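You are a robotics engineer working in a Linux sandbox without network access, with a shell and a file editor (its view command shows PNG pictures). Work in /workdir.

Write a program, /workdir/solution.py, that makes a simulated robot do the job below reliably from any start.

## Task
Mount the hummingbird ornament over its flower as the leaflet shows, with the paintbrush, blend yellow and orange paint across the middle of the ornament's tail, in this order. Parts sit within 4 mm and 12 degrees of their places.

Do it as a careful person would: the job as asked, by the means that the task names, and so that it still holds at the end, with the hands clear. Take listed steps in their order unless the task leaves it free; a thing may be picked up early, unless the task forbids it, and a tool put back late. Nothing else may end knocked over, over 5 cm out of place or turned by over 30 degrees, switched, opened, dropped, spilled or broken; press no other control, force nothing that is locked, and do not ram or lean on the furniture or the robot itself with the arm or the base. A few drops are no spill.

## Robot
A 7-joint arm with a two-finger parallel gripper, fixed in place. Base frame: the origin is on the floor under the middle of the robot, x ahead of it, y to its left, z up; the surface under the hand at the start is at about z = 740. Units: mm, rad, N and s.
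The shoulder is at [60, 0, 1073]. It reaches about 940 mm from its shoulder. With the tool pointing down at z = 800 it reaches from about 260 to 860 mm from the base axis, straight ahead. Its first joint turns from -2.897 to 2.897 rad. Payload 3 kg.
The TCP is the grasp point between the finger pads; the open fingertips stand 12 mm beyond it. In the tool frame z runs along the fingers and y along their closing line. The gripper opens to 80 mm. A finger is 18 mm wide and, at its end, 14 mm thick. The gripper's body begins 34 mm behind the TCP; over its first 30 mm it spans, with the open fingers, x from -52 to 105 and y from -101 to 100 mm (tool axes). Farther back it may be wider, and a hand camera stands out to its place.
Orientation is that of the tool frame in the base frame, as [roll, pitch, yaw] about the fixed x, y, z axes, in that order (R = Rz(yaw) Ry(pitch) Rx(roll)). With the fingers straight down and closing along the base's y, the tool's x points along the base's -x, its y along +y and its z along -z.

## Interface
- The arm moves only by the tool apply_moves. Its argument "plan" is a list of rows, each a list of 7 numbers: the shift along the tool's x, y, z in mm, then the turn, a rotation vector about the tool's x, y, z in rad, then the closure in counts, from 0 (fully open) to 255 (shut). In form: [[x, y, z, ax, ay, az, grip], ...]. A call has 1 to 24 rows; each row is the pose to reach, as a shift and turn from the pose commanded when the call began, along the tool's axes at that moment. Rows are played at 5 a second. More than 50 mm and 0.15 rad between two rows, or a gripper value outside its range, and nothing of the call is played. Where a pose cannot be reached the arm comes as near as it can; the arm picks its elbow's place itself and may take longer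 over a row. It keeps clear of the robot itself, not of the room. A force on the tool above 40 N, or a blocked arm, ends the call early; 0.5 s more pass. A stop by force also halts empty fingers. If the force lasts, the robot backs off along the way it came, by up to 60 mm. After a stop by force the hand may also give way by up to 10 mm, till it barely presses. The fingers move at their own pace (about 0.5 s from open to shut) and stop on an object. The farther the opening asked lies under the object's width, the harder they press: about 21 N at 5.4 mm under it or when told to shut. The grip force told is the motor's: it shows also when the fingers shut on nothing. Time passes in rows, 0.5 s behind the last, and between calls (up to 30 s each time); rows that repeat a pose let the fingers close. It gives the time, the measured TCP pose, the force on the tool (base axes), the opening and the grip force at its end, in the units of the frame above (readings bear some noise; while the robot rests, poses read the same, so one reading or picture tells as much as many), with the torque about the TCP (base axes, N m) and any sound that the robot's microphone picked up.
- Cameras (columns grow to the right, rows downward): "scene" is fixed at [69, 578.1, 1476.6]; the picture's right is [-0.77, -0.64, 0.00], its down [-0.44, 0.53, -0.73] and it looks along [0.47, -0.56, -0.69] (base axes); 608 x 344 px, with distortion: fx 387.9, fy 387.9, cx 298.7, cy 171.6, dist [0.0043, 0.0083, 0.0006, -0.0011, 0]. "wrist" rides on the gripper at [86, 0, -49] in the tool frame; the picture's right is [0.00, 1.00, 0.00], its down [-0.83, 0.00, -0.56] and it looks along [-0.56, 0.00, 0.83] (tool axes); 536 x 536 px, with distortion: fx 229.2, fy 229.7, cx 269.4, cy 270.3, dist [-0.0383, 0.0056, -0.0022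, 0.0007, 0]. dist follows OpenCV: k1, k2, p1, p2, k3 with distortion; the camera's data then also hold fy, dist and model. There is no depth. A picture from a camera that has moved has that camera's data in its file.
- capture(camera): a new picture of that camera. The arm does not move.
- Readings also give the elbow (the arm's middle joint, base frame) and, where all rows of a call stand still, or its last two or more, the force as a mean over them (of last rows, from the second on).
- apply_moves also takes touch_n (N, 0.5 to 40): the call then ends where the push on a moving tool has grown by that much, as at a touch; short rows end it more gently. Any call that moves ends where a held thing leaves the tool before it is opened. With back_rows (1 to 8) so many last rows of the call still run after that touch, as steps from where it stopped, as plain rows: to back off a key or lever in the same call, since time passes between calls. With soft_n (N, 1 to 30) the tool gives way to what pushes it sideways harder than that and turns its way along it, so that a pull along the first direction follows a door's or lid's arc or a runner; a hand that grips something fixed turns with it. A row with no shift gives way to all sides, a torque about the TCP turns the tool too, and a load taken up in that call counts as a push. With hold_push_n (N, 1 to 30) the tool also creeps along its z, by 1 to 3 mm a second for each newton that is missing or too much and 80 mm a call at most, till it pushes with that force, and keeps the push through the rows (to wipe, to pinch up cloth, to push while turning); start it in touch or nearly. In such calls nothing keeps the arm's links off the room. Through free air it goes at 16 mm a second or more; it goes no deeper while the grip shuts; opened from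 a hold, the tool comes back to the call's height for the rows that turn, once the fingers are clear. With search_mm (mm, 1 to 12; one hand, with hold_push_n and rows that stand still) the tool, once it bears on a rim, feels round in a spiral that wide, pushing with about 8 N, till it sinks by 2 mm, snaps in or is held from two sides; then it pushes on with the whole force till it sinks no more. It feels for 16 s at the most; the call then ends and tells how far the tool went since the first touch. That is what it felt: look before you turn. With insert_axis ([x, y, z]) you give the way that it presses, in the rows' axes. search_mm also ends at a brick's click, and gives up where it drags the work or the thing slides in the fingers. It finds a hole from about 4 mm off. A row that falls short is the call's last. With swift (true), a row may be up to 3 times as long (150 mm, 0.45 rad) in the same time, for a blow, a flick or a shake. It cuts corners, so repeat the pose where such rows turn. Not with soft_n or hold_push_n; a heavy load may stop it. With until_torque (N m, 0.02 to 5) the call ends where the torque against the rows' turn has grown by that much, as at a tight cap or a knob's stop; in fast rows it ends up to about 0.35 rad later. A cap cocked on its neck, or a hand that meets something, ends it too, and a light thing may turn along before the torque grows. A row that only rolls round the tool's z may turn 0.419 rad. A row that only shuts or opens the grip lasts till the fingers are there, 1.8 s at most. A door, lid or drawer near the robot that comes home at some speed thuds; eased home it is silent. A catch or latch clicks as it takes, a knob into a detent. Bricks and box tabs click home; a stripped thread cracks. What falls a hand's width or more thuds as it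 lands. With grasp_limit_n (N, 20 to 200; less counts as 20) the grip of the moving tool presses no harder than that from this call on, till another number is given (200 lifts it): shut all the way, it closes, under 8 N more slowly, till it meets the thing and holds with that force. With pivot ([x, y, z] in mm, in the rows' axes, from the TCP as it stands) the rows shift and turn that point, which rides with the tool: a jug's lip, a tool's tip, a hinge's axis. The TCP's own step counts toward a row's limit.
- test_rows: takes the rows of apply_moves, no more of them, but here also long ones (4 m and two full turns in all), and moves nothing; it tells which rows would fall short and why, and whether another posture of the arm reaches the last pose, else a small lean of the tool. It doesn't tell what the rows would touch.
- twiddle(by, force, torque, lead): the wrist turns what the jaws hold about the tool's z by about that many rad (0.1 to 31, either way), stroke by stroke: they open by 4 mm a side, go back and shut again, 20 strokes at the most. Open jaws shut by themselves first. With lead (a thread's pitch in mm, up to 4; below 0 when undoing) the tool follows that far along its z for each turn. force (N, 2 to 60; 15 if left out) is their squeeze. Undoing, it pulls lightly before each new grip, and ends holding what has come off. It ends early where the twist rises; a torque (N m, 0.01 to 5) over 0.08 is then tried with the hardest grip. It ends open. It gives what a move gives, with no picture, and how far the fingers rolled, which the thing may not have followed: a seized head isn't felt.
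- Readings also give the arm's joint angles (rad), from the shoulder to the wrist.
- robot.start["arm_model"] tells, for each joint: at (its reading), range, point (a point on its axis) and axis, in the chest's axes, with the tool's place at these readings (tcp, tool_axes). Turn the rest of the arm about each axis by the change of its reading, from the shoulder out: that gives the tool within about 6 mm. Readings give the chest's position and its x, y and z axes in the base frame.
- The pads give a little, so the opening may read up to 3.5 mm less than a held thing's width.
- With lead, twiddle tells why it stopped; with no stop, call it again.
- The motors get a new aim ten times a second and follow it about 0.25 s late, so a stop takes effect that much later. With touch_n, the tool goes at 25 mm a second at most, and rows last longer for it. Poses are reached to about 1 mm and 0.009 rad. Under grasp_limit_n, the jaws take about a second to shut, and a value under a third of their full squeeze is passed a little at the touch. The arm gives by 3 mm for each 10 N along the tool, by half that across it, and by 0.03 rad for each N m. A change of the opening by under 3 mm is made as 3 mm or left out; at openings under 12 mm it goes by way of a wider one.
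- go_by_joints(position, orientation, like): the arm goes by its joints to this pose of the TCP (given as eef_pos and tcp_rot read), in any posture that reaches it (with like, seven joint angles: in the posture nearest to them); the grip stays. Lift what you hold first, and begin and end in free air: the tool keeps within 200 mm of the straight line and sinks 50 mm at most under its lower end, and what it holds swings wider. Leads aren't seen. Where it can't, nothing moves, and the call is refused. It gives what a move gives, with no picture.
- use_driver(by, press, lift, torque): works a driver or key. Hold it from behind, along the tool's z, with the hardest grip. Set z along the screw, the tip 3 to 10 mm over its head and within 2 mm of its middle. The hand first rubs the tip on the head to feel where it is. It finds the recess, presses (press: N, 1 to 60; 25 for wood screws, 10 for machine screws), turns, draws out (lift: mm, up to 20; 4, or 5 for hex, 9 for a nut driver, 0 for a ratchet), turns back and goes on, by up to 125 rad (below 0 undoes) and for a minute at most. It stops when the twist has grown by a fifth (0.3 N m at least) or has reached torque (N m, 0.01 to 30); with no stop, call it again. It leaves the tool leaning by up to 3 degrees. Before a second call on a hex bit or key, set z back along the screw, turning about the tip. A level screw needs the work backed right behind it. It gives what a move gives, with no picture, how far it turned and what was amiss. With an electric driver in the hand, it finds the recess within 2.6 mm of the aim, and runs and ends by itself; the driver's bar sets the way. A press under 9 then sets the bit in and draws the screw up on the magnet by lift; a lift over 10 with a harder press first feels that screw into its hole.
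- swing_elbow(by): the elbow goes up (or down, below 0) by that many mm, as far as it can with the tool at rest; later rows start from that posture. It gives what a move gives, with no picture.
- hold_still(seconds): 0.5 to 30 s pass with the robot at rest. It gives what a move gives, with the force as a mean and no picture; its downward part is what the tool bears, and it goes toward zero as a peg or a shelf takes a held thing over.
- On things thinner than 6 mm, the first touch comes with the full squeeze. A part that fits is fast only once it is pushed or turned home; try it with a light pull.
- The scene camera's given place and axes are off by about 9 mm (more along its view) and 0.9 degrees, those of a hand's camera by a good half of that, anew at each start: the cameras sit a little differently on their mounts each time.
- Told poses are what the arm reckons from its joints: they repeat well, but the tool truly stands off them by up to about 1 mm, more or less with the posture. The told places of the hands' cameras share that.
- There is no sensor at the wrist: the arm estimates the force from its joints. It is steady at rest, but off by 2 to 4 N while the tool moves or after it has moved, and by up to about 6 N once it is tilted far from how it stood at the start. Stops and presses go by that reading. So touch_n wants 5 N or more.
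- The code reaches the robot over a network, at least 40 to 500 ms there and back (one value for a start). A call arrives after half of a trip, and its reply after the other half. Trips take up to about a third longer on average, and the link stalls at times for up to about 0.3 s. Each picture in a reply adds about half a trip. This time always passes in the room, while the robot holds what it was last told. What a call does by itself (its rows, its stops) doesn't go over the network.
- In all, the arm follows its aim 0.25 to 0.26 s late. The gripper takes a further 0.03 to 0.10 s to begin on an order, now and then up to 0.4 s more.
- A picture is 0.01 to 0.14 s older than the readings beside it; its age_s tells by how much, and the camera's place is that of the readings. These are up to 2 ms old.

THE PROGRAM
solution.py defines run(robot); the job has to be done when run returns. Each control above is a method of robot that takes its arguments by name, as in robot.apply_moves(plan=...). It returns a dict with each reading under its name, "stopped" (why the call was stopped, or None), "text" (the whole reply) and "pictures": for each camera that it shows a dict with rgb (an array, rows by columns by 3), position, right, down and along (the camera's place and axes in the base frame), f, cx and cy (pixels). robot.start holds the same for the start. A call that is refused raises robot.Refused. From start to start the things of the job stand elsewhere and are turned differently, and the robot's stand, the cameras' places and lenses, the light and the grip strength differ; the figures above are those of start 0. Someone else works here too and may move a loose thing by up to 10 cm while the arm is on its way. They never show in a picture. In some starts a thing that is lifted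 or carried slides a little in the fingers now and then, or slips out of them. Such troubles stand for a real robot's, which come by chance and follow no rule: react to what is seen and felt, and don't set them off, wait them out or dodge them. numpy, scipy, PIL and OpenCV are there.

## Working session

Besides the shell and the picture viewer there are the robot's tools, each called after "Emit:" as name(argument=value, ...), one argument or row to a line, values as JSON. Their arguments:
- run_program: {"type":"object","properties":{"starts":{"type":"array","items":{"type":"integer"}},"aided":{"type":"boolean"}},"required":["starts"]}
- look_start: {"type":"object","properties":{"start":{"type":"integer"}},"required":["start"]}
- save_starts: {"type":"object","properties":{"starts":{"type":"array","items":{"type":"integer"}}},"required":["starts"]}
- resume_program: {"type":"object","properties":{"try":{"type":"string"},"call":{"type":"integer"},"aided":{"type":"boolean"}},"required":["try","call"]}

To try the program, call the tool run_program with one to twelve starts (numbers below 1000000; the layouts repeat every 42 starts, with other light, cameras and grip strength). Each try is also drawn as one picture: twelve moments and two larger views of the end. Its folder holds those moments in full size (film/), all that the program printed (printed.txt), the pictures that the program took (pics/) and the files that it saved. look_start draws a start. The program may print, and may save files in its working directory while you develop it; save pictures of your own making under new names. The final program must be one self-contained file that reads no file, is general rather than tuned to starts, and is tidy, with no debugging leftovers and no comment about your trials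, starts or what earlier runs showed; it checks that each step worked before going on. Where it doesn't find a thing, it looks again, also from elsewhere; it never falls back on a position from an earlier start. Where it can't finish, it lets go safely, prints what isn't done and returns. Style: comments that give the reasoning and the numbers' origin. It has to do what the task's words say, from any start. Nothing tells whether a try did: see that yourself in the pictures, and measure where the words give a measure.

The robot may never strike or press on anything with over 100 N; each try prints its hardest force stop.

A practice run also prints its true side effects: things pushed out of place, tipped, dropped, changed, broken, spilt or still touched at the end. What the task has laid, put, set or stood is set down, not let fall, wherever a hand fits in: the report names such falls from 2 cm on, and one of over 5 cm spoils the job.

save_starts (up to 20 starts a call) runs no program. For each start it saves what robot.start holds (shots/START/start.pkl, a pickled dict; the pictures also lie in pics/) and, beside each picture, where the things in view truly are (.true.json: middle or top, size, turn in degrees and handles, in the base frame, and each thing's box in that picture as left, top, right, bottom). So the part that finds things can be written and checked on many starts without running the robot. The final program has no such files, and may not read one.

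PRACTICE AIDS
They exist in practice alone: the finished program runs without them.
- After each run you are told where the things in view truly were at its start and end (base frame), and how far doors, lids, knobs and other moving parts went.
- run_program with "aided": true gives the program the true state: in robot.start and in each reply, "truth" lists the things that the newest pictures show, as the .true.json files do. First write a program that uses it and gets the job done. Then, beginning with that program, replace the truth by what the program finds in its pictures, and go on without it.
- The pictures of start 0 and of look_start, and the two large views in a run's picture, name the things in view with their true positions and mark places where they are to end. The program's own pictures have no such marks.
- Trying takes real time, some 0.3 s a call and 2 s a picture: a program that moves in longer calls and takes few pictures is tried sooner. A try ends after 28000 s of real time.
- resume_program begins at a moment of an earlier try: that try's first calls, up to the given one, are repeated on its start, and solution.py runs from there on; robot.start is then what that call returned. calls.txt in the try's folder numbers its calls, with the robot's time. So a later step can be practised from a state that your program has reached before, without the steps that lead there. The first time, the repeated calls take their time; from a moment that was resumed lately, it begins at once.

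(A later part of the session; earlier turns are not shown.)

```bash
cd /workdir && wc -l src/* dev/* && cat build.sh && cat src/10_geom.py src/20_room.py
```

```text
    148 src/10_geom.py
    122 src/20_room.py
    227 src/30_vision.py
    174 src/40_shapes.py
    211 src/50_colour.py
     97 src/60_arm.py
    117 src/70_scene.py
     87 src/72_grasps.py
    208 src/75_job.py
     93 src/80_mount.py
     15 src/90_run.py
  10230 dev/a.png
  15091 dev/b.png
     41 dev/b1.py
     56 dev/b2.py
      1 dev/birdfit.pkl
     26 dev/c1.py
     10 dev/c2.py
     16 dev/c3.py
      2 dev/cal.pkl
      2 dev/cal3.pkl
    606 dev/carve.npy
     16 dev/col.py
     20 dev/d1.py
     11 dev/e1.py
     23 dev/e2.py
      6 dev/e3.py
     20 dev/e4.py
     35 dev/e5.py
     15 dev/h1.py
     21 dev/k1.py
     12 dev/k2.py
     63 dev/ld.py
     22 dev/logger.py
     28 dev/m1.py
     30 dev/m2.py
     28 dev/m3.py
     12 dev/mont.py
     13 dev/p1.py
     10 dev/r1.py
      6 dev/s1.py
     10 dev/t1.py
     15 dev/tr.py
     52 dev/trace.py
     49 dev/v0.py
      8 dev/v1.py
      9 dev/v2.py
     19 dev/v3.py
     52 dev/xarm.py
     41 dev/xlib.py
  28226 total
#!/bin/sh
# build.sh [final]
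cd /workdir
if [ "$1" = final ]; then cat src/[1-9]*.py > solution.py; else cat src/[1-9]*.py dev/trace.py $1 > solution.py; fi
python3 -c "import ast;ast.parse(open('solution.py').read())"
import collections
import functools
import itertools
import math

import cv2
import numpy as np
from scipy.spatial import ConvexHull
from scipy.spatial.transform import Rotation

# Lengths are in mm, angles in rad, and a pose is a 4 x 4 matrix in the base frame.
DEG = math.pi / 180
TABLE = 740.0
X, Y, Z = np.eye(3)


class Setback(Exception):
    """A step did not work out; the caller may look again and retry."""


# ---------------------------------------------------------------------------------------------
# Geometry
# ---------------------------------------------------------------------------------------------

def unit(v):
    v = np.asarray(v, float)
    return v / np.maximum(np.linalg.norm(v, axis=-1, keepdims=True), 1e-12)


def pose(p=(0, 0, 0), rotation=None):
    T = np.eye(4)
    T[:3, 3] = p
    if rotation is not None:
        T[:3, :3] = rotation
    return T


def shift(x=0.0, y=0.0, z=0.0):
    return pose((x, y, z))


def turn(vector):
    return pose(rotation=cv2.Rodrigues(np.asarray(vector, float))[0])


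def inverse(T):
    return pose(-T[:3, :3].T @ T[:3, 3], T[:3, :3].T)


def apply(T, points):
    return np.asarray(points, float) @ T[:3, :3].T + T[:3, 3]


def rotvec(T):
    return Rotation.from_matrix(T[:3, :3]).as_rotvec()


def difference(A, B):
    """Distance and angle between two poses."""
    return np.linalg.norm(A[:3, 3] - B[:3, 3]), np.linalg.norm(rotvec(inverse(A) @ B))


def between(A, B, share):
    T = A @ turn(share * rotvec(inverse(A) @ B))
    T[:3, 3] = A[:3, 3] + share * (B[:3, 3] - A[:3, 3])
    return T


def line(A, B, step, turn_step=0.1):
    """Poses from A (left out) to B, at most a step apart."""
    distance, angle = difference(A, B)
    n = max(1, math.ceil(distance / step), math.ceil(angle / turn_step))
    return [between(A, B, k / n) for k in range(1, n + 1)]


def heading(v):
    return math.atan2(v[1], v[0])


def wrap(angle):
    return (angle + math.pi) % (2 * math.pi) - math.pi


def frame(p, z_axis, y_axis):
    """The pose at p with this z axis and a y axis as near as possible to the given one."""
    z = unit(z_axis)
    x = unit(np.cross(y_axis, z))
    return pose(p, np.c_[x, np.cross(z, x), z])


# Fingers straight down, camera on the side of the base's -x.
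DOWN = pose(rotation=np.diag([-1.0, 1.0, -1.0]))


# ---------------------------------------------------------------------------------------------
# Kinematics. The link lengths are those of robot.start["arm_model"], turned back to zero
# readings. The third joint is held at zero, which is the elbow-up posture.
# ---------------------------------------------------------------------------------------------

SHOULDER = np.array([60.0, 0.0, 1073.0])
UPPER, FORE, ELBOW_OFFSET, WRIST_OFFSET, WRIST_TO_TCP = 316.0, 384.0, 82.5, 88.0, 207.0
# Inside the joints' ranges, and clear of the stretched elbow (0.467) and straight wrist (0).
JOINT_LOW = np.array([-2.6, -1.0, -1.0, 0.55, -2.4, 0.22, -3.55])
JOINT_HIGH = np.array([2.6, 1.65, 1.0, 2.92, 2.4, 3.0, 1.98])


def forward(q):
    T = pose(SHOULDER) @ turn(q[0] * Z) @ turn(q[1] * Y) @ turn(q[2] * Z)
    T = T @ shift(ELBOW_OFFSET, 0, UPPER) @ turn(q[3] * Y) @ shift(-ELBOW_OFFSET, 0, FORE)
    T = T @ turn(q[4] * Z) @ turn(q[5] * Y) @ shift(-WRIST_OFFSET, 0, WRIST_TO_TCP)
    return T @ turn(q[6] * Z)


def posture(T):
    """Joint angles, elbow and wrist centre for a tool pose; None if it is out of reach.

    The wrist centre stands off the tool's axis towards the forearm, and the forearm's
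    direction follows from the wrist centre, so the two are iterated."""
    upper, fore = math.hypot(UPPER, ELBOW_OFFSET), math.hypot(FORE, ELBOW_OFFSET)
    upper_kink, fore_kink = math.atan2(ELBOW_OFFSET, UPPER), math.atan2(ELBOW_OFFSET, FORE)
    z = T[:3, 2]
    hub = T[:3, 3] - WRIST_TO_TCP * z - SHOULDER
    side = -unit(hub - (hub @ z) * z)
    for _ in range(20):
        wrist = hub + WRIST_OFFSET * side
        reach, q1 = np.linalg.norm(wrist), heading(wrist)
        cosine = (reach ** 2 - upper ** 2 - fore ** 2) / (2 * upper * fore)
        bend = math.acos(max(-1.0, min(1.0, cosine)))
        lean = (math.acos(wrist[2] / reach)
                - math.atan2(fore * math.sin(bend), upper + fore * math.cos(bend)))
        q2, q4 = lean - upper_kink, bend + upper_kink + fore_kink
        out = np.array([math.cos(q1), math.sin(q1), 0.0])
        forearm = math.sin(q2 + q4) * out + math.cos(q2 + q4) * Z
        change = -unit(forearm - (forearm @ z) * z) - side
        if change @ change < 1e-8:
            break
        side = unit(side + 0.8 * change)
    else:
        return None
    across = np.array([-out[1], out[0], 0.0])
    q5 = math.atan2(z @ across, z @ (math.cos(q2 + q4) * out - math.sin(q2 + q4) * Z))
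    q6 = math.acos(max(-1.0, min(1.0, forearm @ z)))
    middle = (JOINT_LOW[6] + JOINT_HIGH[6]) / 2
    q7 = middle + wrap(math.atan2(-side @ T[:3, 1], side @ T[:3, 0]) - middle)
    q = np.array([q1, q2, 0.0, q4, q5, q6, q7])
    if (q < JOINT_LOW).any() or (q > JOINT_HIGH).any():
        return None
    return q, SHOULDER + upper * (math.sin(lean) * out + math.cos(lean) * Z), SHOULDER + wrist


# ---------------------------------------------------------------------------------------------
# Keeping clear. Things are clouds of surface points, the hand is a set of boxes in the tool
# frame (low and high corner, from its outline in the scene camera), the arm a few capsules.
# ---------------------------------------------------------------------------------------------

HAND_BOXES = [[(-23, -102, -108), (23, 102, -34)],     # body
              [(-53, -17, -80), (-23, 17, -38)],       # block on its back
              [(23, -8, -95), (72, 8, -62)],           # camera stalk
              [(70, -15, -76), (106, 15, -44)],        # camera
              [(-46, -90, -150), (46, 100, -100)]]     # last link with its lug and cable
CORNER_BITS = np.array([[i, j, k] for i in (0, 1) for j in (0, 1) for k in (0, 1)])


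def finger_boxes(gap):
    boxes = []
    for low, high in [((-9, gap / 2, -8), (9, gap / 2 + 14, 12)),
                      ((-11, gap / 2 + 1, -34), (11, gap / 2 + 25, -8))]:
        boxes += [[low, high], [(low[0], -high[1], low[2]), (high[0], -low[1], high[2])]]
    return boxes


def box_distance(boxes, points):
    """Least distance of the points from the boxes; below zero where one is inside."""
    if not len(points):
        return 100.0
    boxes = np.asarray(boxes, float)
    out = np.maximum(boxes[:, None, 0] - points, points - boxes[:, None, 1])
    return (np.linalg.norm(np.maximum(out, 0), axis=2) + np.minimum(out.max(2), 0)).min()


def height_of(boxes, T):
    """Height of the boxes' lowest corner over the table."""
    boxes = np.asarray(boxes, float)
    corners = boxes[:, :1] + CORNER_BITS * (boxes[:, 1:] - boxes[:, :1])
    return apply(T, corners)[..., 2].min() - TABLE


def capsule_distance(a, b, radius, points):
    distance = min(a[2], b[2]) - TABLE
    if len(points):
        share = np.clip((points - a) @ (b - a) / ((b - a) @ (b - a)), 0, 1)
        distance = min(distance, np.linalg.norm(points - a - share[:, None] * (b - a), axis=1).min())
    return distance - radius


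def clearance(T, gap, points, load=None, table_under_fingers=True):
    """The least room around hand, arm and load; -inf where the pose is out of reach.

    load is the held thing's (shape, pose in the tool frame)."""
    found = posture(T)
    if found is None:
        return -math.inf
    _, elbow, wrist = found
    local = apply(inverse(T), points)
    local = local[(np.abs(local - (25, 0, -30)) < (140, 150, 170)).all(1)]
    fingers = finger_boxes(gap)
    room = [box_distance(HAND_BOXES + fingers, local),
            height_of(HAND_BOXES + (fingers if table_under_fingers else []), T)]
    if load is not None:
        shape, grip = load
        room += [box_distance(shape.boxes, apply(inverse(grip), local)),
                 apply(T @ grip, shape.corners)[:, 2].min() - TABLE]
    hub = T[:3, 3] - WRIST_TO_TCP * T[:3, 2]
    # The forearm's shell passes the wrist on one side, up to 130 mm from its centre.
    aside = 72 * unit(np.cross(T[:3, 2], wrist - hub))
    high = points[points[:, 2] > min(hub[2], wrist[2]) - 170]
    for a, b, radius in [(hub + 60 * T[:3, 2], hub - 45 * T[:3, 2], 50),
                         (wrist - aside, wrist + aside, 58), (wrist, elbow, 70),
                         (wrist - aside, elbow, 55), (wrist + aside, elbow, 55)]:
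        room.append(capsule_distance(a, b, radius, high))
    return min(room)


def joint_path(start, goal):
    """Tool poses along the straight way between two postures, a row's length apart."""
    poses, last = [], forward(start)
    for share in np.linspace(0, 1, 2 + int(40 * np.abs(goal - start).max())):
        T = forward(start + share * (goal - start))
        distance, angle = difference(last, T)
        if distance > 24 or angle > 0.09:
            poses.append(T)
            last = T
    return poses + [forward(goal)]


def find_route(start, start_joints, goal, room):
    """Poses that lead from start to goal with room(pose) to spare all the way; None if none do.

    The way is up, across and down, as low as it may be. Where that is blocked, as by the
    leaflet, it goes by a pose drawn in towards the robot."""
    def ramp(T, height):
        top = shift(z=max(0.0, height - T[2, 3])) @ T
        poses = line(T, top, 20) if top[2, 3] > T[2, 3] else []
        least = min(room(T), 12) - 2.5
        return (top, poses) if room(top) >= 18 and all(room(P) >= least for P in poses) else (None, [])

    if posture(start) is None:
        # Just outside the limits kept here: rise first, then start from the posture as it is.
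        start_top = shift(z=40) @ start
        first = posture(start_top)
        lead = line(start, start_top, 20)
        if first is not None:
            rest = find_route(start_top, first[0], goal, room)
            return None if rest is None else lead + rest
        inner = np.clip(start_joints * (1, 1, 0, 1, 1, 1, 1) + np.eye(7)[0] * start_joints[2],
                        JOINT_LOW + 0.1, JOINT_HIGH - 0.1)
        rest = find_route(shift(z=40) @ forward(inner), inner, goal, room)
        return None if rest is None else lead + line(start_top, shift(z=40) @ forward(inner), 20) + rest
    for drawn_in in (False, True):
        for height in (0, 830, 870, 910, 950, 1000, 1060):
            (a, up), (b, down) = ramp(start, height), ramp(goal, height)
            if a is None or b is None:
                continue
            stops = [posture(a)[0], posture(b)[0]]
            if drawn_in:
                stops[1:1] = [np.array([q[0], 0, 0, 2.0, 0, 1.14, q[6]]) for q in stops]
            across = [T for p, q in zip(stops, stops[1:]) for T in joint_path(p, q)]
            if all(room(T) >= 18 for T in across):
                return up + across + down[-2::-1] + ([goal] if down else [])
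    return None
```

```bash
cd /workdir && cat src/30_vision.py src/40_shapes.py
```

```text
# ---------------------------------------------------------------------------------------------
# Pictures
# ---------------------------------------------------------------------------------------------

class Mount:
    """Where a camera is said to sit on the hand, and how it truly stands off that place."""

    def __init__(self, told):
        self.told = told
        self.error = np.eye(4)
        self.calibrated = False
        self.table_colour = None


def told_camera(picture):
    axes = np.c_[picture["right"], picture["down"], picture["along"]]
    return pose(picture["position"], Rotation.from_matrix(axes).as_matrix())


class View:
    """One picture with its camera. gap is the fingers' opening; None for the fixed camera."""

    def __init__(self, picture, mount, gap=None):
        self.rgb = np.asarray(picture["rgb"])
        self.image = cv2.GaussianBlur(self.rgb.astype(np.float32), (0, 0), 0.6)
        self.told, self.mount, self.gap = told_camera(picture), mount, gap
        self.focal = np.array([picture["f"], picture.get("fy", picture["f"])])
        self.centre = np.array([picture["cx"], picture["cy"]])
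        self.dist = np.array(picture.get("dist", np.zeros(5)), float)
        self.maps = {}

    @property
    def camera(self):
        return self.told @ self.mount.error

    @property
    def tool(self):
        """The tool's pose; the camera's told place is steadier than the eef_pos reading."""
        return self.told @ inverse(self.mount.told)

    def project(self, points, camera=None):
        local = apply(inverse(self.camera if camera is None else camera), points)
        flat = np.clip(local[..., :2] / np.maximum(local[..., 2:], 1.0), -1.9, 1.9)
        x, y = flat[..., 0], flat[..., 1]
        k1, k2, p1, p2, k3 = self.dist
        r = x * x + y * y
        radial = 1 + r * (k1 + r * (k2 + r * k3))
        return np.stack([x * radial + 2 * p1 * x * y + p2 * (r + 2 * x * x),
                         y * radial + p1 * (r + 2 * y * y) + 2 * p2 * x * y],
                        -1) * self.focal + self.centre

    def rays(self, pixels):
        K = np.array([[self.focal[0], 0, self.centre[0]], [0, self.focal[1], self.centre[1]], Z])
        flat = cv2.undistortPoints(np.asarray(pixels, float).reshape(-1, 1, 2), K, self.dist)[:, 0]
        return unit(np.c_[flat, np.ones(len(flat))] @ self.camera[:3, :3].T)

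    def on_plane(self, pixels, z):
        rays, origin = self.rays(pixels), self.camera[:3, 3]
        return origin + rays * ((z - origin[2]) / np.minimum(rays[:, 2], -1e-3))[:, None]

    def silhouette(self, pieces, T):
        mask = np.zeros(self.rgb.shape[:2], np.uint8)
        for piece in pieces:
            hull = cv2.convexHull(np.round(16 * self.project(apply(T, piece))).astype(np.int32))
            cv2.fillConvexPoly(mask, hull, 1, shift=4)
        return mask

    def unhidden(self):
        """1 where the picture shows the room rather than the hand."""
        key = ("unhidden", self.mount.calibrated)
        if key not in self.maps:
            hidden = np.zeros(self.rgb.shape[:2], np.uint8)
            if self.gap is not None:
                boxes = np.array(finger_boxes(self.gap), float)
                corners = boxes[:, :1] + CORNER_BITS * (boxes[:, 1:] - boxes[:, :1])
                hidden = self.silhouette(corners, self.tool)
                hidden[int(self.project(apply(self.tool, (20, 0, -32)))[1]):] = 1
                # An uncalibrated camera may be 10 mm off, 25 px at the fingers' distance.
                width = 5 if self.mount.calibrated else 51
                hidden = cv2.dilate(hidden, np.ones((width, width), np.uint8))
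            hidden[:3] = hidden[-3:] = hidden[:, :3] = hidden[:, -3:] = 1
            self.maps[key] = 1.0 - hidden.astype(np.float32)
        return self.maps[key]


def sample(image, pixels, method=cv2.INTER_LINEAR):
    """The image's values at pixels of any shape (..., 2); zero outside."""
    flat = np.asarray(pixels, np.float32).reshape(-1, 2)
    padded = np.resize(flat, (len(flat) // 1024 + 1, 1024, 2))      # remap wants a 2-D grid
    values = cv2.remap(image, padded, None, method).reshape((-1,) + image.shape[2:])
    return values[:len(flat)].reshape(np.shape(pixels)[:-1] + image.shape[2:])


# ---------------------------------------------------------------------------------------------
# Fitting shapes to pictures. A shape is a union of convex pieces, so its outline in a picture
# is made of the pieces' convex hulls; marks are flat openings in its top faces.
# ---------------------------------------------------------------------------------------------

def rim(pixels, points, spacing):
    """Points along the convex hull of a projected piece, with the outward normals there."""
    order = cv2.convexHull(pixels.astype(np.float32), returnPoints=False)[:, 0]
    after = np.roll(order, -1)
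    edges = pixels[after] - pixels[order]
    lengths = np.linalg.norm(edges, axis=1) + 1e-9
    ends = np.cumsum(lengths)
    along = np.arange(spacing / 2, ends[-1], spacing)
    k = np.searchsorted(ends, along)
    share = (1 - (ends[k] - along) / lengths[k])[:, None]
    normals = unit(np.c_[edges[:, 1], -edges[:, 0]])
    return (points[order[k]] * (1 - share) + points[after[k]] * share, normals[k],
            (normals, (normals * pixels[order]).sum(1)))


def outline(view, shape, T, hidden_by=(), spacing=2.0):
    """Visible outline points (in the shape's frame) and their normals in the picture.

    hidden_by lists (shape, pose) of the other things, which may stand in front."""
    rims = [rim(view.project(apply(T, piece)), piece, spacing) for piece in shape.pieces]
    owner = np.concatenate([np.full(len(r[0]), k) for k, r in enumerate(rims)])
    points, normals = np.vstack([r[0] for r in rims]), np.vstack([r[1] for r in rims])
    outside = view.project(apply(T, points)) + 1.5 * normals
    keep = np.ones(len(points), bool)
    for k, (_, _, (sides, offsets)) in enumerate(rims):
        keep &= (owner == k) | ((outside @ sides.T - offsets).max(1) > 0)
    points, normals = points[keep], normals[keep]
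    eye = apply(inverse(T), view.camera[:3, 3])
    for mark in shape.marks:
        if unit(eye - mark.mean(0))[2] > 0.35:
            more, more_normals, _ = rim(view.project(apply(T, mark)), mark, spacing / 2)
            points, normals = np.vstack([points, more]), np.vstack([normals, more_normals])
    placed = apply(T, points)
    keep = sample(view.unhidden(), view.project(placed)) > 0.99
    for other, other_pose in hidden_by:
        keep &= ~other.hides(other_pose, view.camera[:3, 3], placed)
    return points[keep], normals[keep]


def find_edges(view, pixels, normals, reach):
    """How far along each normal the strongest nearby colour step lies, and whether there is one."""
    steps = np.arange(-reach - 1, reach + 1.01, 0.25)
    lines = pixels[:, None] + steps[:, None] * normals[:, None]
    across = (normals[:, ::-1] * (1, -1))[:, None]
    profile = sum(sample(view.image, lines + k * across, cv2.INTER_CUBIC) for k in (-0.8, 0, 0.8)) / 3
    slope = np.linalg.norm(profile[:, 4:] - profile[:, :-4], axis=2)
    steps = steps[2:-2]
    peaks = (slope[:, 2:-2] >= slope[:, 1:-3]) & (slope[:, 2:-2] > slope[:, 3:-1])
    nearness = np.exp(-0.5 * (steps[2:-2] / (0.8 * reach)) ** 2)
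    best = 2 + np.argmax(np.sqrt(slope[:, 2:-2]) * peaks * nearness, axis=1)
    rows = np.arange(len(pixels))
    left, top, right = (slope[rows, best + k] for k in (-2, 0, 2))
    vertex = np.clip(0.5 * (left - right) / np.minimum(left - 2 * top + right, -1e-6), -1, 1)
    # Grain alone gives slopes of up to about 3 grey levels a pixel.
    return steps[best] + 0.5 * vertex, peaks[rows, best - 2] & (top > 4)


def twist(x):
    return shift(*x[:3]) @ turn(x[3:6])


def adjust(sightings, place, spread, reaches, x=None):
    """Gauss-Newton fit of parameters to the edges seen, held to zero by their spread.

    sightings lists (view, shape, hidden_by); place(x) gives each one's shape and camera pose.
    Returns the parameters and the share of the outline that has an edge within a pixel."""
    spread = np.asarray(spread, float)
    free = np.flatnonzero(spread)
    x = np.zeros(len(spread)) if x is None else np.array(x, float)
    support = 0.0
    for reach in reaches:
        marks, count = [], 0
        for (view, shape, hidden_by), (T, camera) in zip(sightings, place(x)):
            points, normals = outline(view, shape, T, hidden_by)
            pixels = view.project(apply(T, points), camera)
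            offsets, found = find_edges(view, pixels, normals, reach)
            marks.append((view, points[found], normals[found], ((pixels * normals).sum(1) + offsets)[found]))
            count += len(points)
        if sum(len(m[1]) for m in marks) < 12:
            return x, 0.0

        def misfit(x):
            return np.concatenate([(view.project(apply(T, points), camera) * normals).sum(1) - seen
                                   for (view, points, normals, seen), (T, camera) in zip(marks, place(x))])

        residual = misfit(x)
        jacobian = np.stack([(misfit(x + 1e-4 * np.eye(len(x))[k]) - residual) / 1e-4 for k in free], 1)
        step = np.zeros(len(free))
        for _ in range(6):
            # Cauchy weights. Neighbouring points share their errors, so each counts as 1.5 px.
            weight = 1 / (1 + ((residual + jacobian @ step) / (0.25 * reach)) ** 2) / 1.5 ** 2
            step = -np.linalg.solve((jacobian.T * weight) @ jacobian + np.diag(spread[free] ** -2),
                                    (jacobian.T * weight) @ residual + x[free] / spread[free] ** 2)
        x[free] += step
        support = np.sum(np.abs(residual + jacobian @ step) < 1.0) / count
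    return x, support


def fit(views, shape, T, spread, about=None, hidden_by=(), reaches=(5, 4, 3, 2, 2)):
    """Refines a pose. spread: how far it may shift along and turn about the axes of `about`
    (by default the base's axes at the shape's origin); zero holds that freedom fixed."""
    about = pose(T[:3, 3]) if about is None else about
    local = inverse(about) @ T

    def place(x):
        return [(about @ twist(x) @ local, view.camera) for view in views]

    x, support = adjust([(view, shape, hidden_by) for view in views], place, spread, reaches)
    return about @ twist(x) @ local, support


def calibrate(views, shape, T):
    """Fits the hand camera's true place, together with a known shape standing on the table.

    Each view also gets a small freedom of its own, for the arm's posture-dependent error."""
    mount = views[0].mount
    spread = [6, 6, 10, DEG, DEG, DEG] + [20, 20, 0.4, 0, 0, 0.2]
    spread += [0.3, 0.3, 0.3, 0.08 * DEG, 0.08 * DEG, 0.08 * DEG] * len(views)
    before = mount.error

    def place(x):
        return [(T @ twist(x[6:12]), view.told @ before @ twist(x) @ twist(x[12 + 6 * k:]))
                for k, view in enumerate(views)]

    x, support = adjust([(view, shape, ()) for view in views], place, spread, (12, 9, 6, 4, 3, 2, 2))
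    mount.error = before @ twist(x)
    return T @ twist(x[6:12]), support


# ---------------------------------------------------------------------------------------------
# The things' shapes, measured from close pictures of the hand camera. Each has its origin in
# the middle of its foot, but for the brush, whose origin is its middle.
# ---------------------------------------------------------------------------------------------

def square(x, y, half_x, half_y, z):
    return np.array([(x + i * half_x, y + j * half_y, z)
                     for i, j in [(1, 1), (-1, 1), (-1, -1), (1, -1)]], float)


def box(half_x, half_y, low, high):
    return np.vstack([square(0, 0, half_x, half_y, low), square(0, 0, half_x, half_y, high)])


def grid(xs, ys, zs):
    return np.stack(np.meshgrid(xs, ys, zs, indexing="ij"), -1).reshape(-1, 3).astype(float)


def border(half_x, half_y, z):
    return np.vstack([grid(np.linspace(-half_x, half_x, 9), [-half_y, half_y], z),
                      grid([-half_x, half_x], np.linspace(-half_y, half_y, 8)[1:-1], z)])


def rings(*sections, sides=24):
    """A solid of revolution about z from (height, radius) pairs."""
    angles = np.arange(sides) * 2 * math.pi / sides
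    return np.vstack([np.c_[r * np.cos(angles), r * np.sin(angles), np.full(sides, z)]
                      for z, r in sections])


def balls(*spheres):
    """Points on spheres (x, y, z, radius), whose convex hull is a rounded solid."""
    k = np.arange(60) + 0.5
    z = 1 - 2 * k / len(k)
    ball = np.c_[np.sqrt(1 - z * z) * np.cos(2.39996 * k), np.sqrt(1 - z * z) * np.sin(2.39996 * k), z]
    return np.vstack([np.add(s[:3], s[3] * ball) for s in spheres])


def thinned(points, spacing):
    return points[np.unique(np.round(points / spacing), axis=0, return_index=True)[1]]


class Shape:
    """Convex pieces, marks (outlines on faces that look along +z) and colour patches.

    A patch is (colour class, points, weight); one of negative weight lies just outside the
    thing, where its colour has to end. The first patch has the thing's main colour."""

    def __init__(self, pieces, marks=(), patches=(), spacing=5.0):
        self.pieces = [piece[ConvexHull(piece).vertices] for piece in pieces]
        self.marks, self.patches = marks, patches
        self.corners = np.vstack(self.pieces)
        self.boxes = np.array([(piece.min(0), piece.max(0)) for piece in self.pieces])
        self.middle = (self.corners.min(0) + self.corners.max(0)) / 2
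        self.radius = np.linalg.norm(self.corners - self.middle, axis=1).max()
        self.planes, cloud = [], [self.corners]
        for piece in self.pieces:
            hull = ConvexHull(piece)
            self.planes.append(hull.equations)
            for triangle in piece[hull.simplices]:
                longest = np.linalg.norm(triangle - np.roll(triangle, 1, 0), axis=1).max()
                n = math.ceil(1.5 * longest / spacing)
                i, j = np.triu_indices(n + 1)
                cloud.append(np.c_[i, j - i, n - j] @ triangle / n)
        self.cloud = thinned(np.vstack(cloud), spacing)

    def hides(self, T, eye, points):
        """Which lines of sight from the eye to the points pass through the shape, or graze it."""
        eye, sight = apply(inverse(T), eye), (points - eye) @ T[:3, :3]
        length = np.linalg.norm(sight, axis=1)
        hidden = np.zeros(len(points), bool)
        if (np.linalg.norm(np.cross(sight, self.middle - eye), axis=1) > (self.radius + 2) * length).all():
            return hidden
        for planes in self.planes:
            rate = sight @ planes[:, :3].T + 1e-9
            crossing = (1.0 - planes[:, :3] @ eye - planes[:, 3]) / rate
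            entry = np.where(rate < 0, crossing, 0).max(1)
            # The last 3 mm do not count, so that a thing is not hidden by what it stands on.
            hidden |= entry < np.minimum(np.where(rate > 0, crossing, 1).min(1), 1 - 3 / length)
        return hidden


PLINTH_TOP, POST_LENGTH, STEM_LENGTH, LEAF_HEIGHT = 20.0, 90.0, 68.0, 13.0
POST_HOLE, STEM_HOLE = (-35.0, 5.0), (31.0, -8.0)
PLINTH = Shape(
    [box(80, 45, 0, PLINTH_TOP)],
    [square(*POST_HOLE, 7.4, 7.4, PLINTH_TOP), square(*STEM_HOLE, 4.45, 4.45, PLINTH_TOP),
     square(0, 0, 80, 45, PLINTH_TOP)],
    [("slate", np.vstack([border(76, 41, PLINTH_TOP), border(55, 25, PLINTH_TOP)]), 1.0),
     ("slate", border(88, 53, PLINTH_TOP / 2), -0.6),
     ("black", np.vstack([square(*POST_HOLE, 4.5, 4.5, PLINTH_TOP), (*STEM_HOLE, PLINTH_TOP)]), 0.2)],
    spacing=8)

# The drying block holds post and stem upright at the start, in holes 14 mm deep.
POST_IN_BLOCK, STEM_IN_BLOCK = shift(25, 0, 4), shift(75, 0, 4)
BLOCK = Shape(
    [box(100, 30, 0, 18)], [square(0, 0, 100, 30, 18)],
    [("pine", np.vstack([border(96, 26, 18), border(60, 14, 18)]), 1.0),
     ("pine", border(108, 38, 9), -0.6)], spacing=8)
POST = Shape(
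    [box(6.9, 6.9, 0, POST_LENGTH)],
    [square(0, 0, 2.9, 2.9, POST_LENGTH), square(0, 0, 6.9, 6.9, POST_LENGTH)],
    [("oak", grid([-5, 5], [-5, 5], np.linspace(3, 88, 10)), 1.0)], spacing=4)
STEM = Shape(
    [box(4, 4, 0, STEM_LENGTH)], [square(0, 0, 4, 4, STEM_LENGTH)],
    [("green", grid([-2.5, 2.5], [-2.5, 2.5], np.linspace(2, 66, 10)), 1.0)], spacing=4)

BLADE = np.array([(x, side * y, z) for side in (1, -1) for z in (0, 3.3) for x, y in [
    (8, 3.9), (11, 8.7), (15, 11.9), (20, 13.8), (25, 14.3), (31, 12.8), (37, 9.9), (50, 0.2)]])
LEAF = Shape(
    [rings((0, 10), (11.6, 10), (LEAF_HEIGHT, 8.5)), BLADE], [square(0, 0, 4.4, 4.4, LEAF_HEIGHT)],
    [("green", np.vstack([rings((2, 8.5), (11, 8), sides=8), 0.85 * BLADE[8:24] + (4, 0, 0)]), 1.0)],
    spacing=4)

PETAL = np.array([(23.3, 0, 30.8), (0, 0, 15), (0, 0, 18), (10, 0, 15)] + [
    (x, side * y, z) for side in (1, -1) for x, y, z in [(22.1, 2.7, 30.8), (17.5, 7.2, 30.8), (9.2, 3.8, 15)]])
FLOWER = Shape(
    [rings((0, 10.9), (15, 10.9))] + [apply(turn(k * 45 * DEG * Z), PETAL) for k in range(8)],
    [balls((0, 0, 23.7, 4.9))],
    [("red", rings((2, 9), (12, 9), (24, 14), (30, 18), (30, 21.5), sides=8), 1.0),
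     ("yellow", square(0, 0, 2, 2, 24), 0.1)], spacing=4)

# The bird flies along +x; its origin is the lower end of its peg.
RIGHT_WING = [(9.1, -6.7, 33.5, 1.2), (14.0, -14.6, 41.6, 1.3), (15.7, -19.5, 45.4, 1.3),
              (20.1, -43.9, 66.1, 0.6), (3.3, -37.4, 61.3, 1.0), (-3.6, -31.8, 56.1, 1.2),
              (-8.7, -15.7, 41.7, 1.0), (-5.0, -5.7, 33.2, 1.0)]
LEFT_WING = [(8.5, 8.2, 33.3, 1.8), (14.5, 17.1, 41.2, 1.2), (16.4, 22.1, 44.1, 1.0),
             (18.3, 47.1, 59.3, 1.0), (2.8, 41.8, 56.7, 0.6), (-4.1, 35.1, 52.2, 1.1),
             (-9.3, 17.4, 39.9, 0.8), (-6.3, 7.2, 33.8, 0.8)]
TAIL = [(-16.7, 6.5, 32.0, 1.5), (-13.3, -6.6, 31.8, 0.8), (-23.3, 10.0, 34.2, 1.2),
        (-25.7, -10.2, 35.5, 0.6), (-34.9, 2.4, 38.9, 0.8), (-31.0, -5.0, 36.8, 0.8)]
WING_POINTS = np.vstack([0.8 * np.array(wing)[:, :3] + 0.2 * np.mean(wing, 0)[:3]
                         for wing in (RIGHT_WING, LEFT_WING)])
BIRD = Shape(
    [balls((1.1, 0.1, 26.9, 11.9), (14.7, -0.1, 29.6, 9.4), (-11.5, 0.8, 30.5, 6.7)),
     balls((19.8, 0.2, 31.3, 9.4), (12.3, -0.2, 28.8, 9.4), (36.5, -3.5, 30.0, 0.9)),
     balls((33.2, -0.7, 29.2, 0.9), (56.6, -13.0, 27.6, 0.7)),
     balls(*RIGHT_WING), balls(*LEFT_WING), balls(*TAIL),
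     balls((-31.8, 1.8, 37.2, 2.5), (-37.5, 2.4, 39.2, 1.3)), box(2.4, 2.4, 0, 18)], [],
    [("thing", np.vstack([WING_POINTS, np.array(TAIL)[:, :3] * (1, 0.7, 1), grid(0, 0, [3, 7, 11, 19]),
                          grid([-8, 4, 14], [-5, 5], [25, 33]), [(17, -41, 63.5), (16, 44, 57.5)]]), 1.0),
     ("dark", np.array([(22, 0, 33), (26, 0, 31), (31, -1, 30), (6, -34, 58), (0, -28, 53), (12, -38, 61),
                        (5, 37, 53), (-1, 30, 48), (11, 41, 56)], float), 0.4),
     ("warm", np.array([(-22, -4, 34), (-22, 5, 34), (-28, 0, 36), (-33, 2, 38), (0, 0, 4), (0, 0, 9)], float), 0.3)],
    spacing=4)

PAINTS = {"yellow": (-36, -17), "orange": (-30, 27), "blue": (7, 39), "green": (30, 7)}
DISH = Shape(
    [rings((0, 60.5), (9, 62.5))], [],
    [("dish", rings((3, 10), (7, 57), sides=16), 1.0), ("dish", rings((5, 70)), -0.6)]
    + [(name, square(*place, 3, 3, 3), 0.15) for name, place in PAINTS.items()], spacing=8)
REST = Shape(
    [box(45, 20, 0, 20)], [],
    [("pine", np.vstack([border(40, 16, 6), grid([-41, 41], [-15, 15], 18)]), 1.0),
     ("pine", border(55, 30, 6), -0.6)], spacing=8)

# The brush lies along x with its bristles at +x.
BRUSH_TIP = np.array([90.0, 0.0, 0.0])
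BRUSH = Shape(
    [rings((-89, 2.1), (-60, 4.1), (-30, 4.8), (10, 5.1), (42, 4.4), sides=12)[:, [2, 0, 1]],
     rings((42, 4.4), (76, 3.6), (BRUSH_TIP[0], 3.3), sides=12)[:, [2, 0, 1]]], [],
    [("blue", grid(np.linspace(-86, 39, 20), [-1.5, 1.5], 0), 1.0),
     ("warm", grid(np.linspace(46, 87, 8), [-1.5, 1.5], 0), 0.4)], spacing=4)

# The leaflet is a card that leans back on a folded leg; its face looks along -y.
LEAFLET_FACE = grid([-203, -190, -170, -140, -50, 50, 140, 170, 190, 203], 0, [8, 30, 70, 130])
LEAFLET = Shape(
    [np.vstack([grid([-210, 210], [-96, -92], 0), grid([-210, 210], [42, 46], 265)]),
     np.vstack([grid([-210, 210], [-60, 97], 0), grid([-210, 210], 10, 170)])], [],
    [("paper", LEAFLET_FACE @ [X, Y, (0, 0.52, 1)] - 95 * Y, 1.0),
     ("table", grid(np.linspace(-210, 210, 9), [-103, -115], 0), 0.6),
     ("table", grid([-270, -245, -228, -217, 217, 228, 245, 270], [-95, -85], 0), 0.6)], spacing=14)
```

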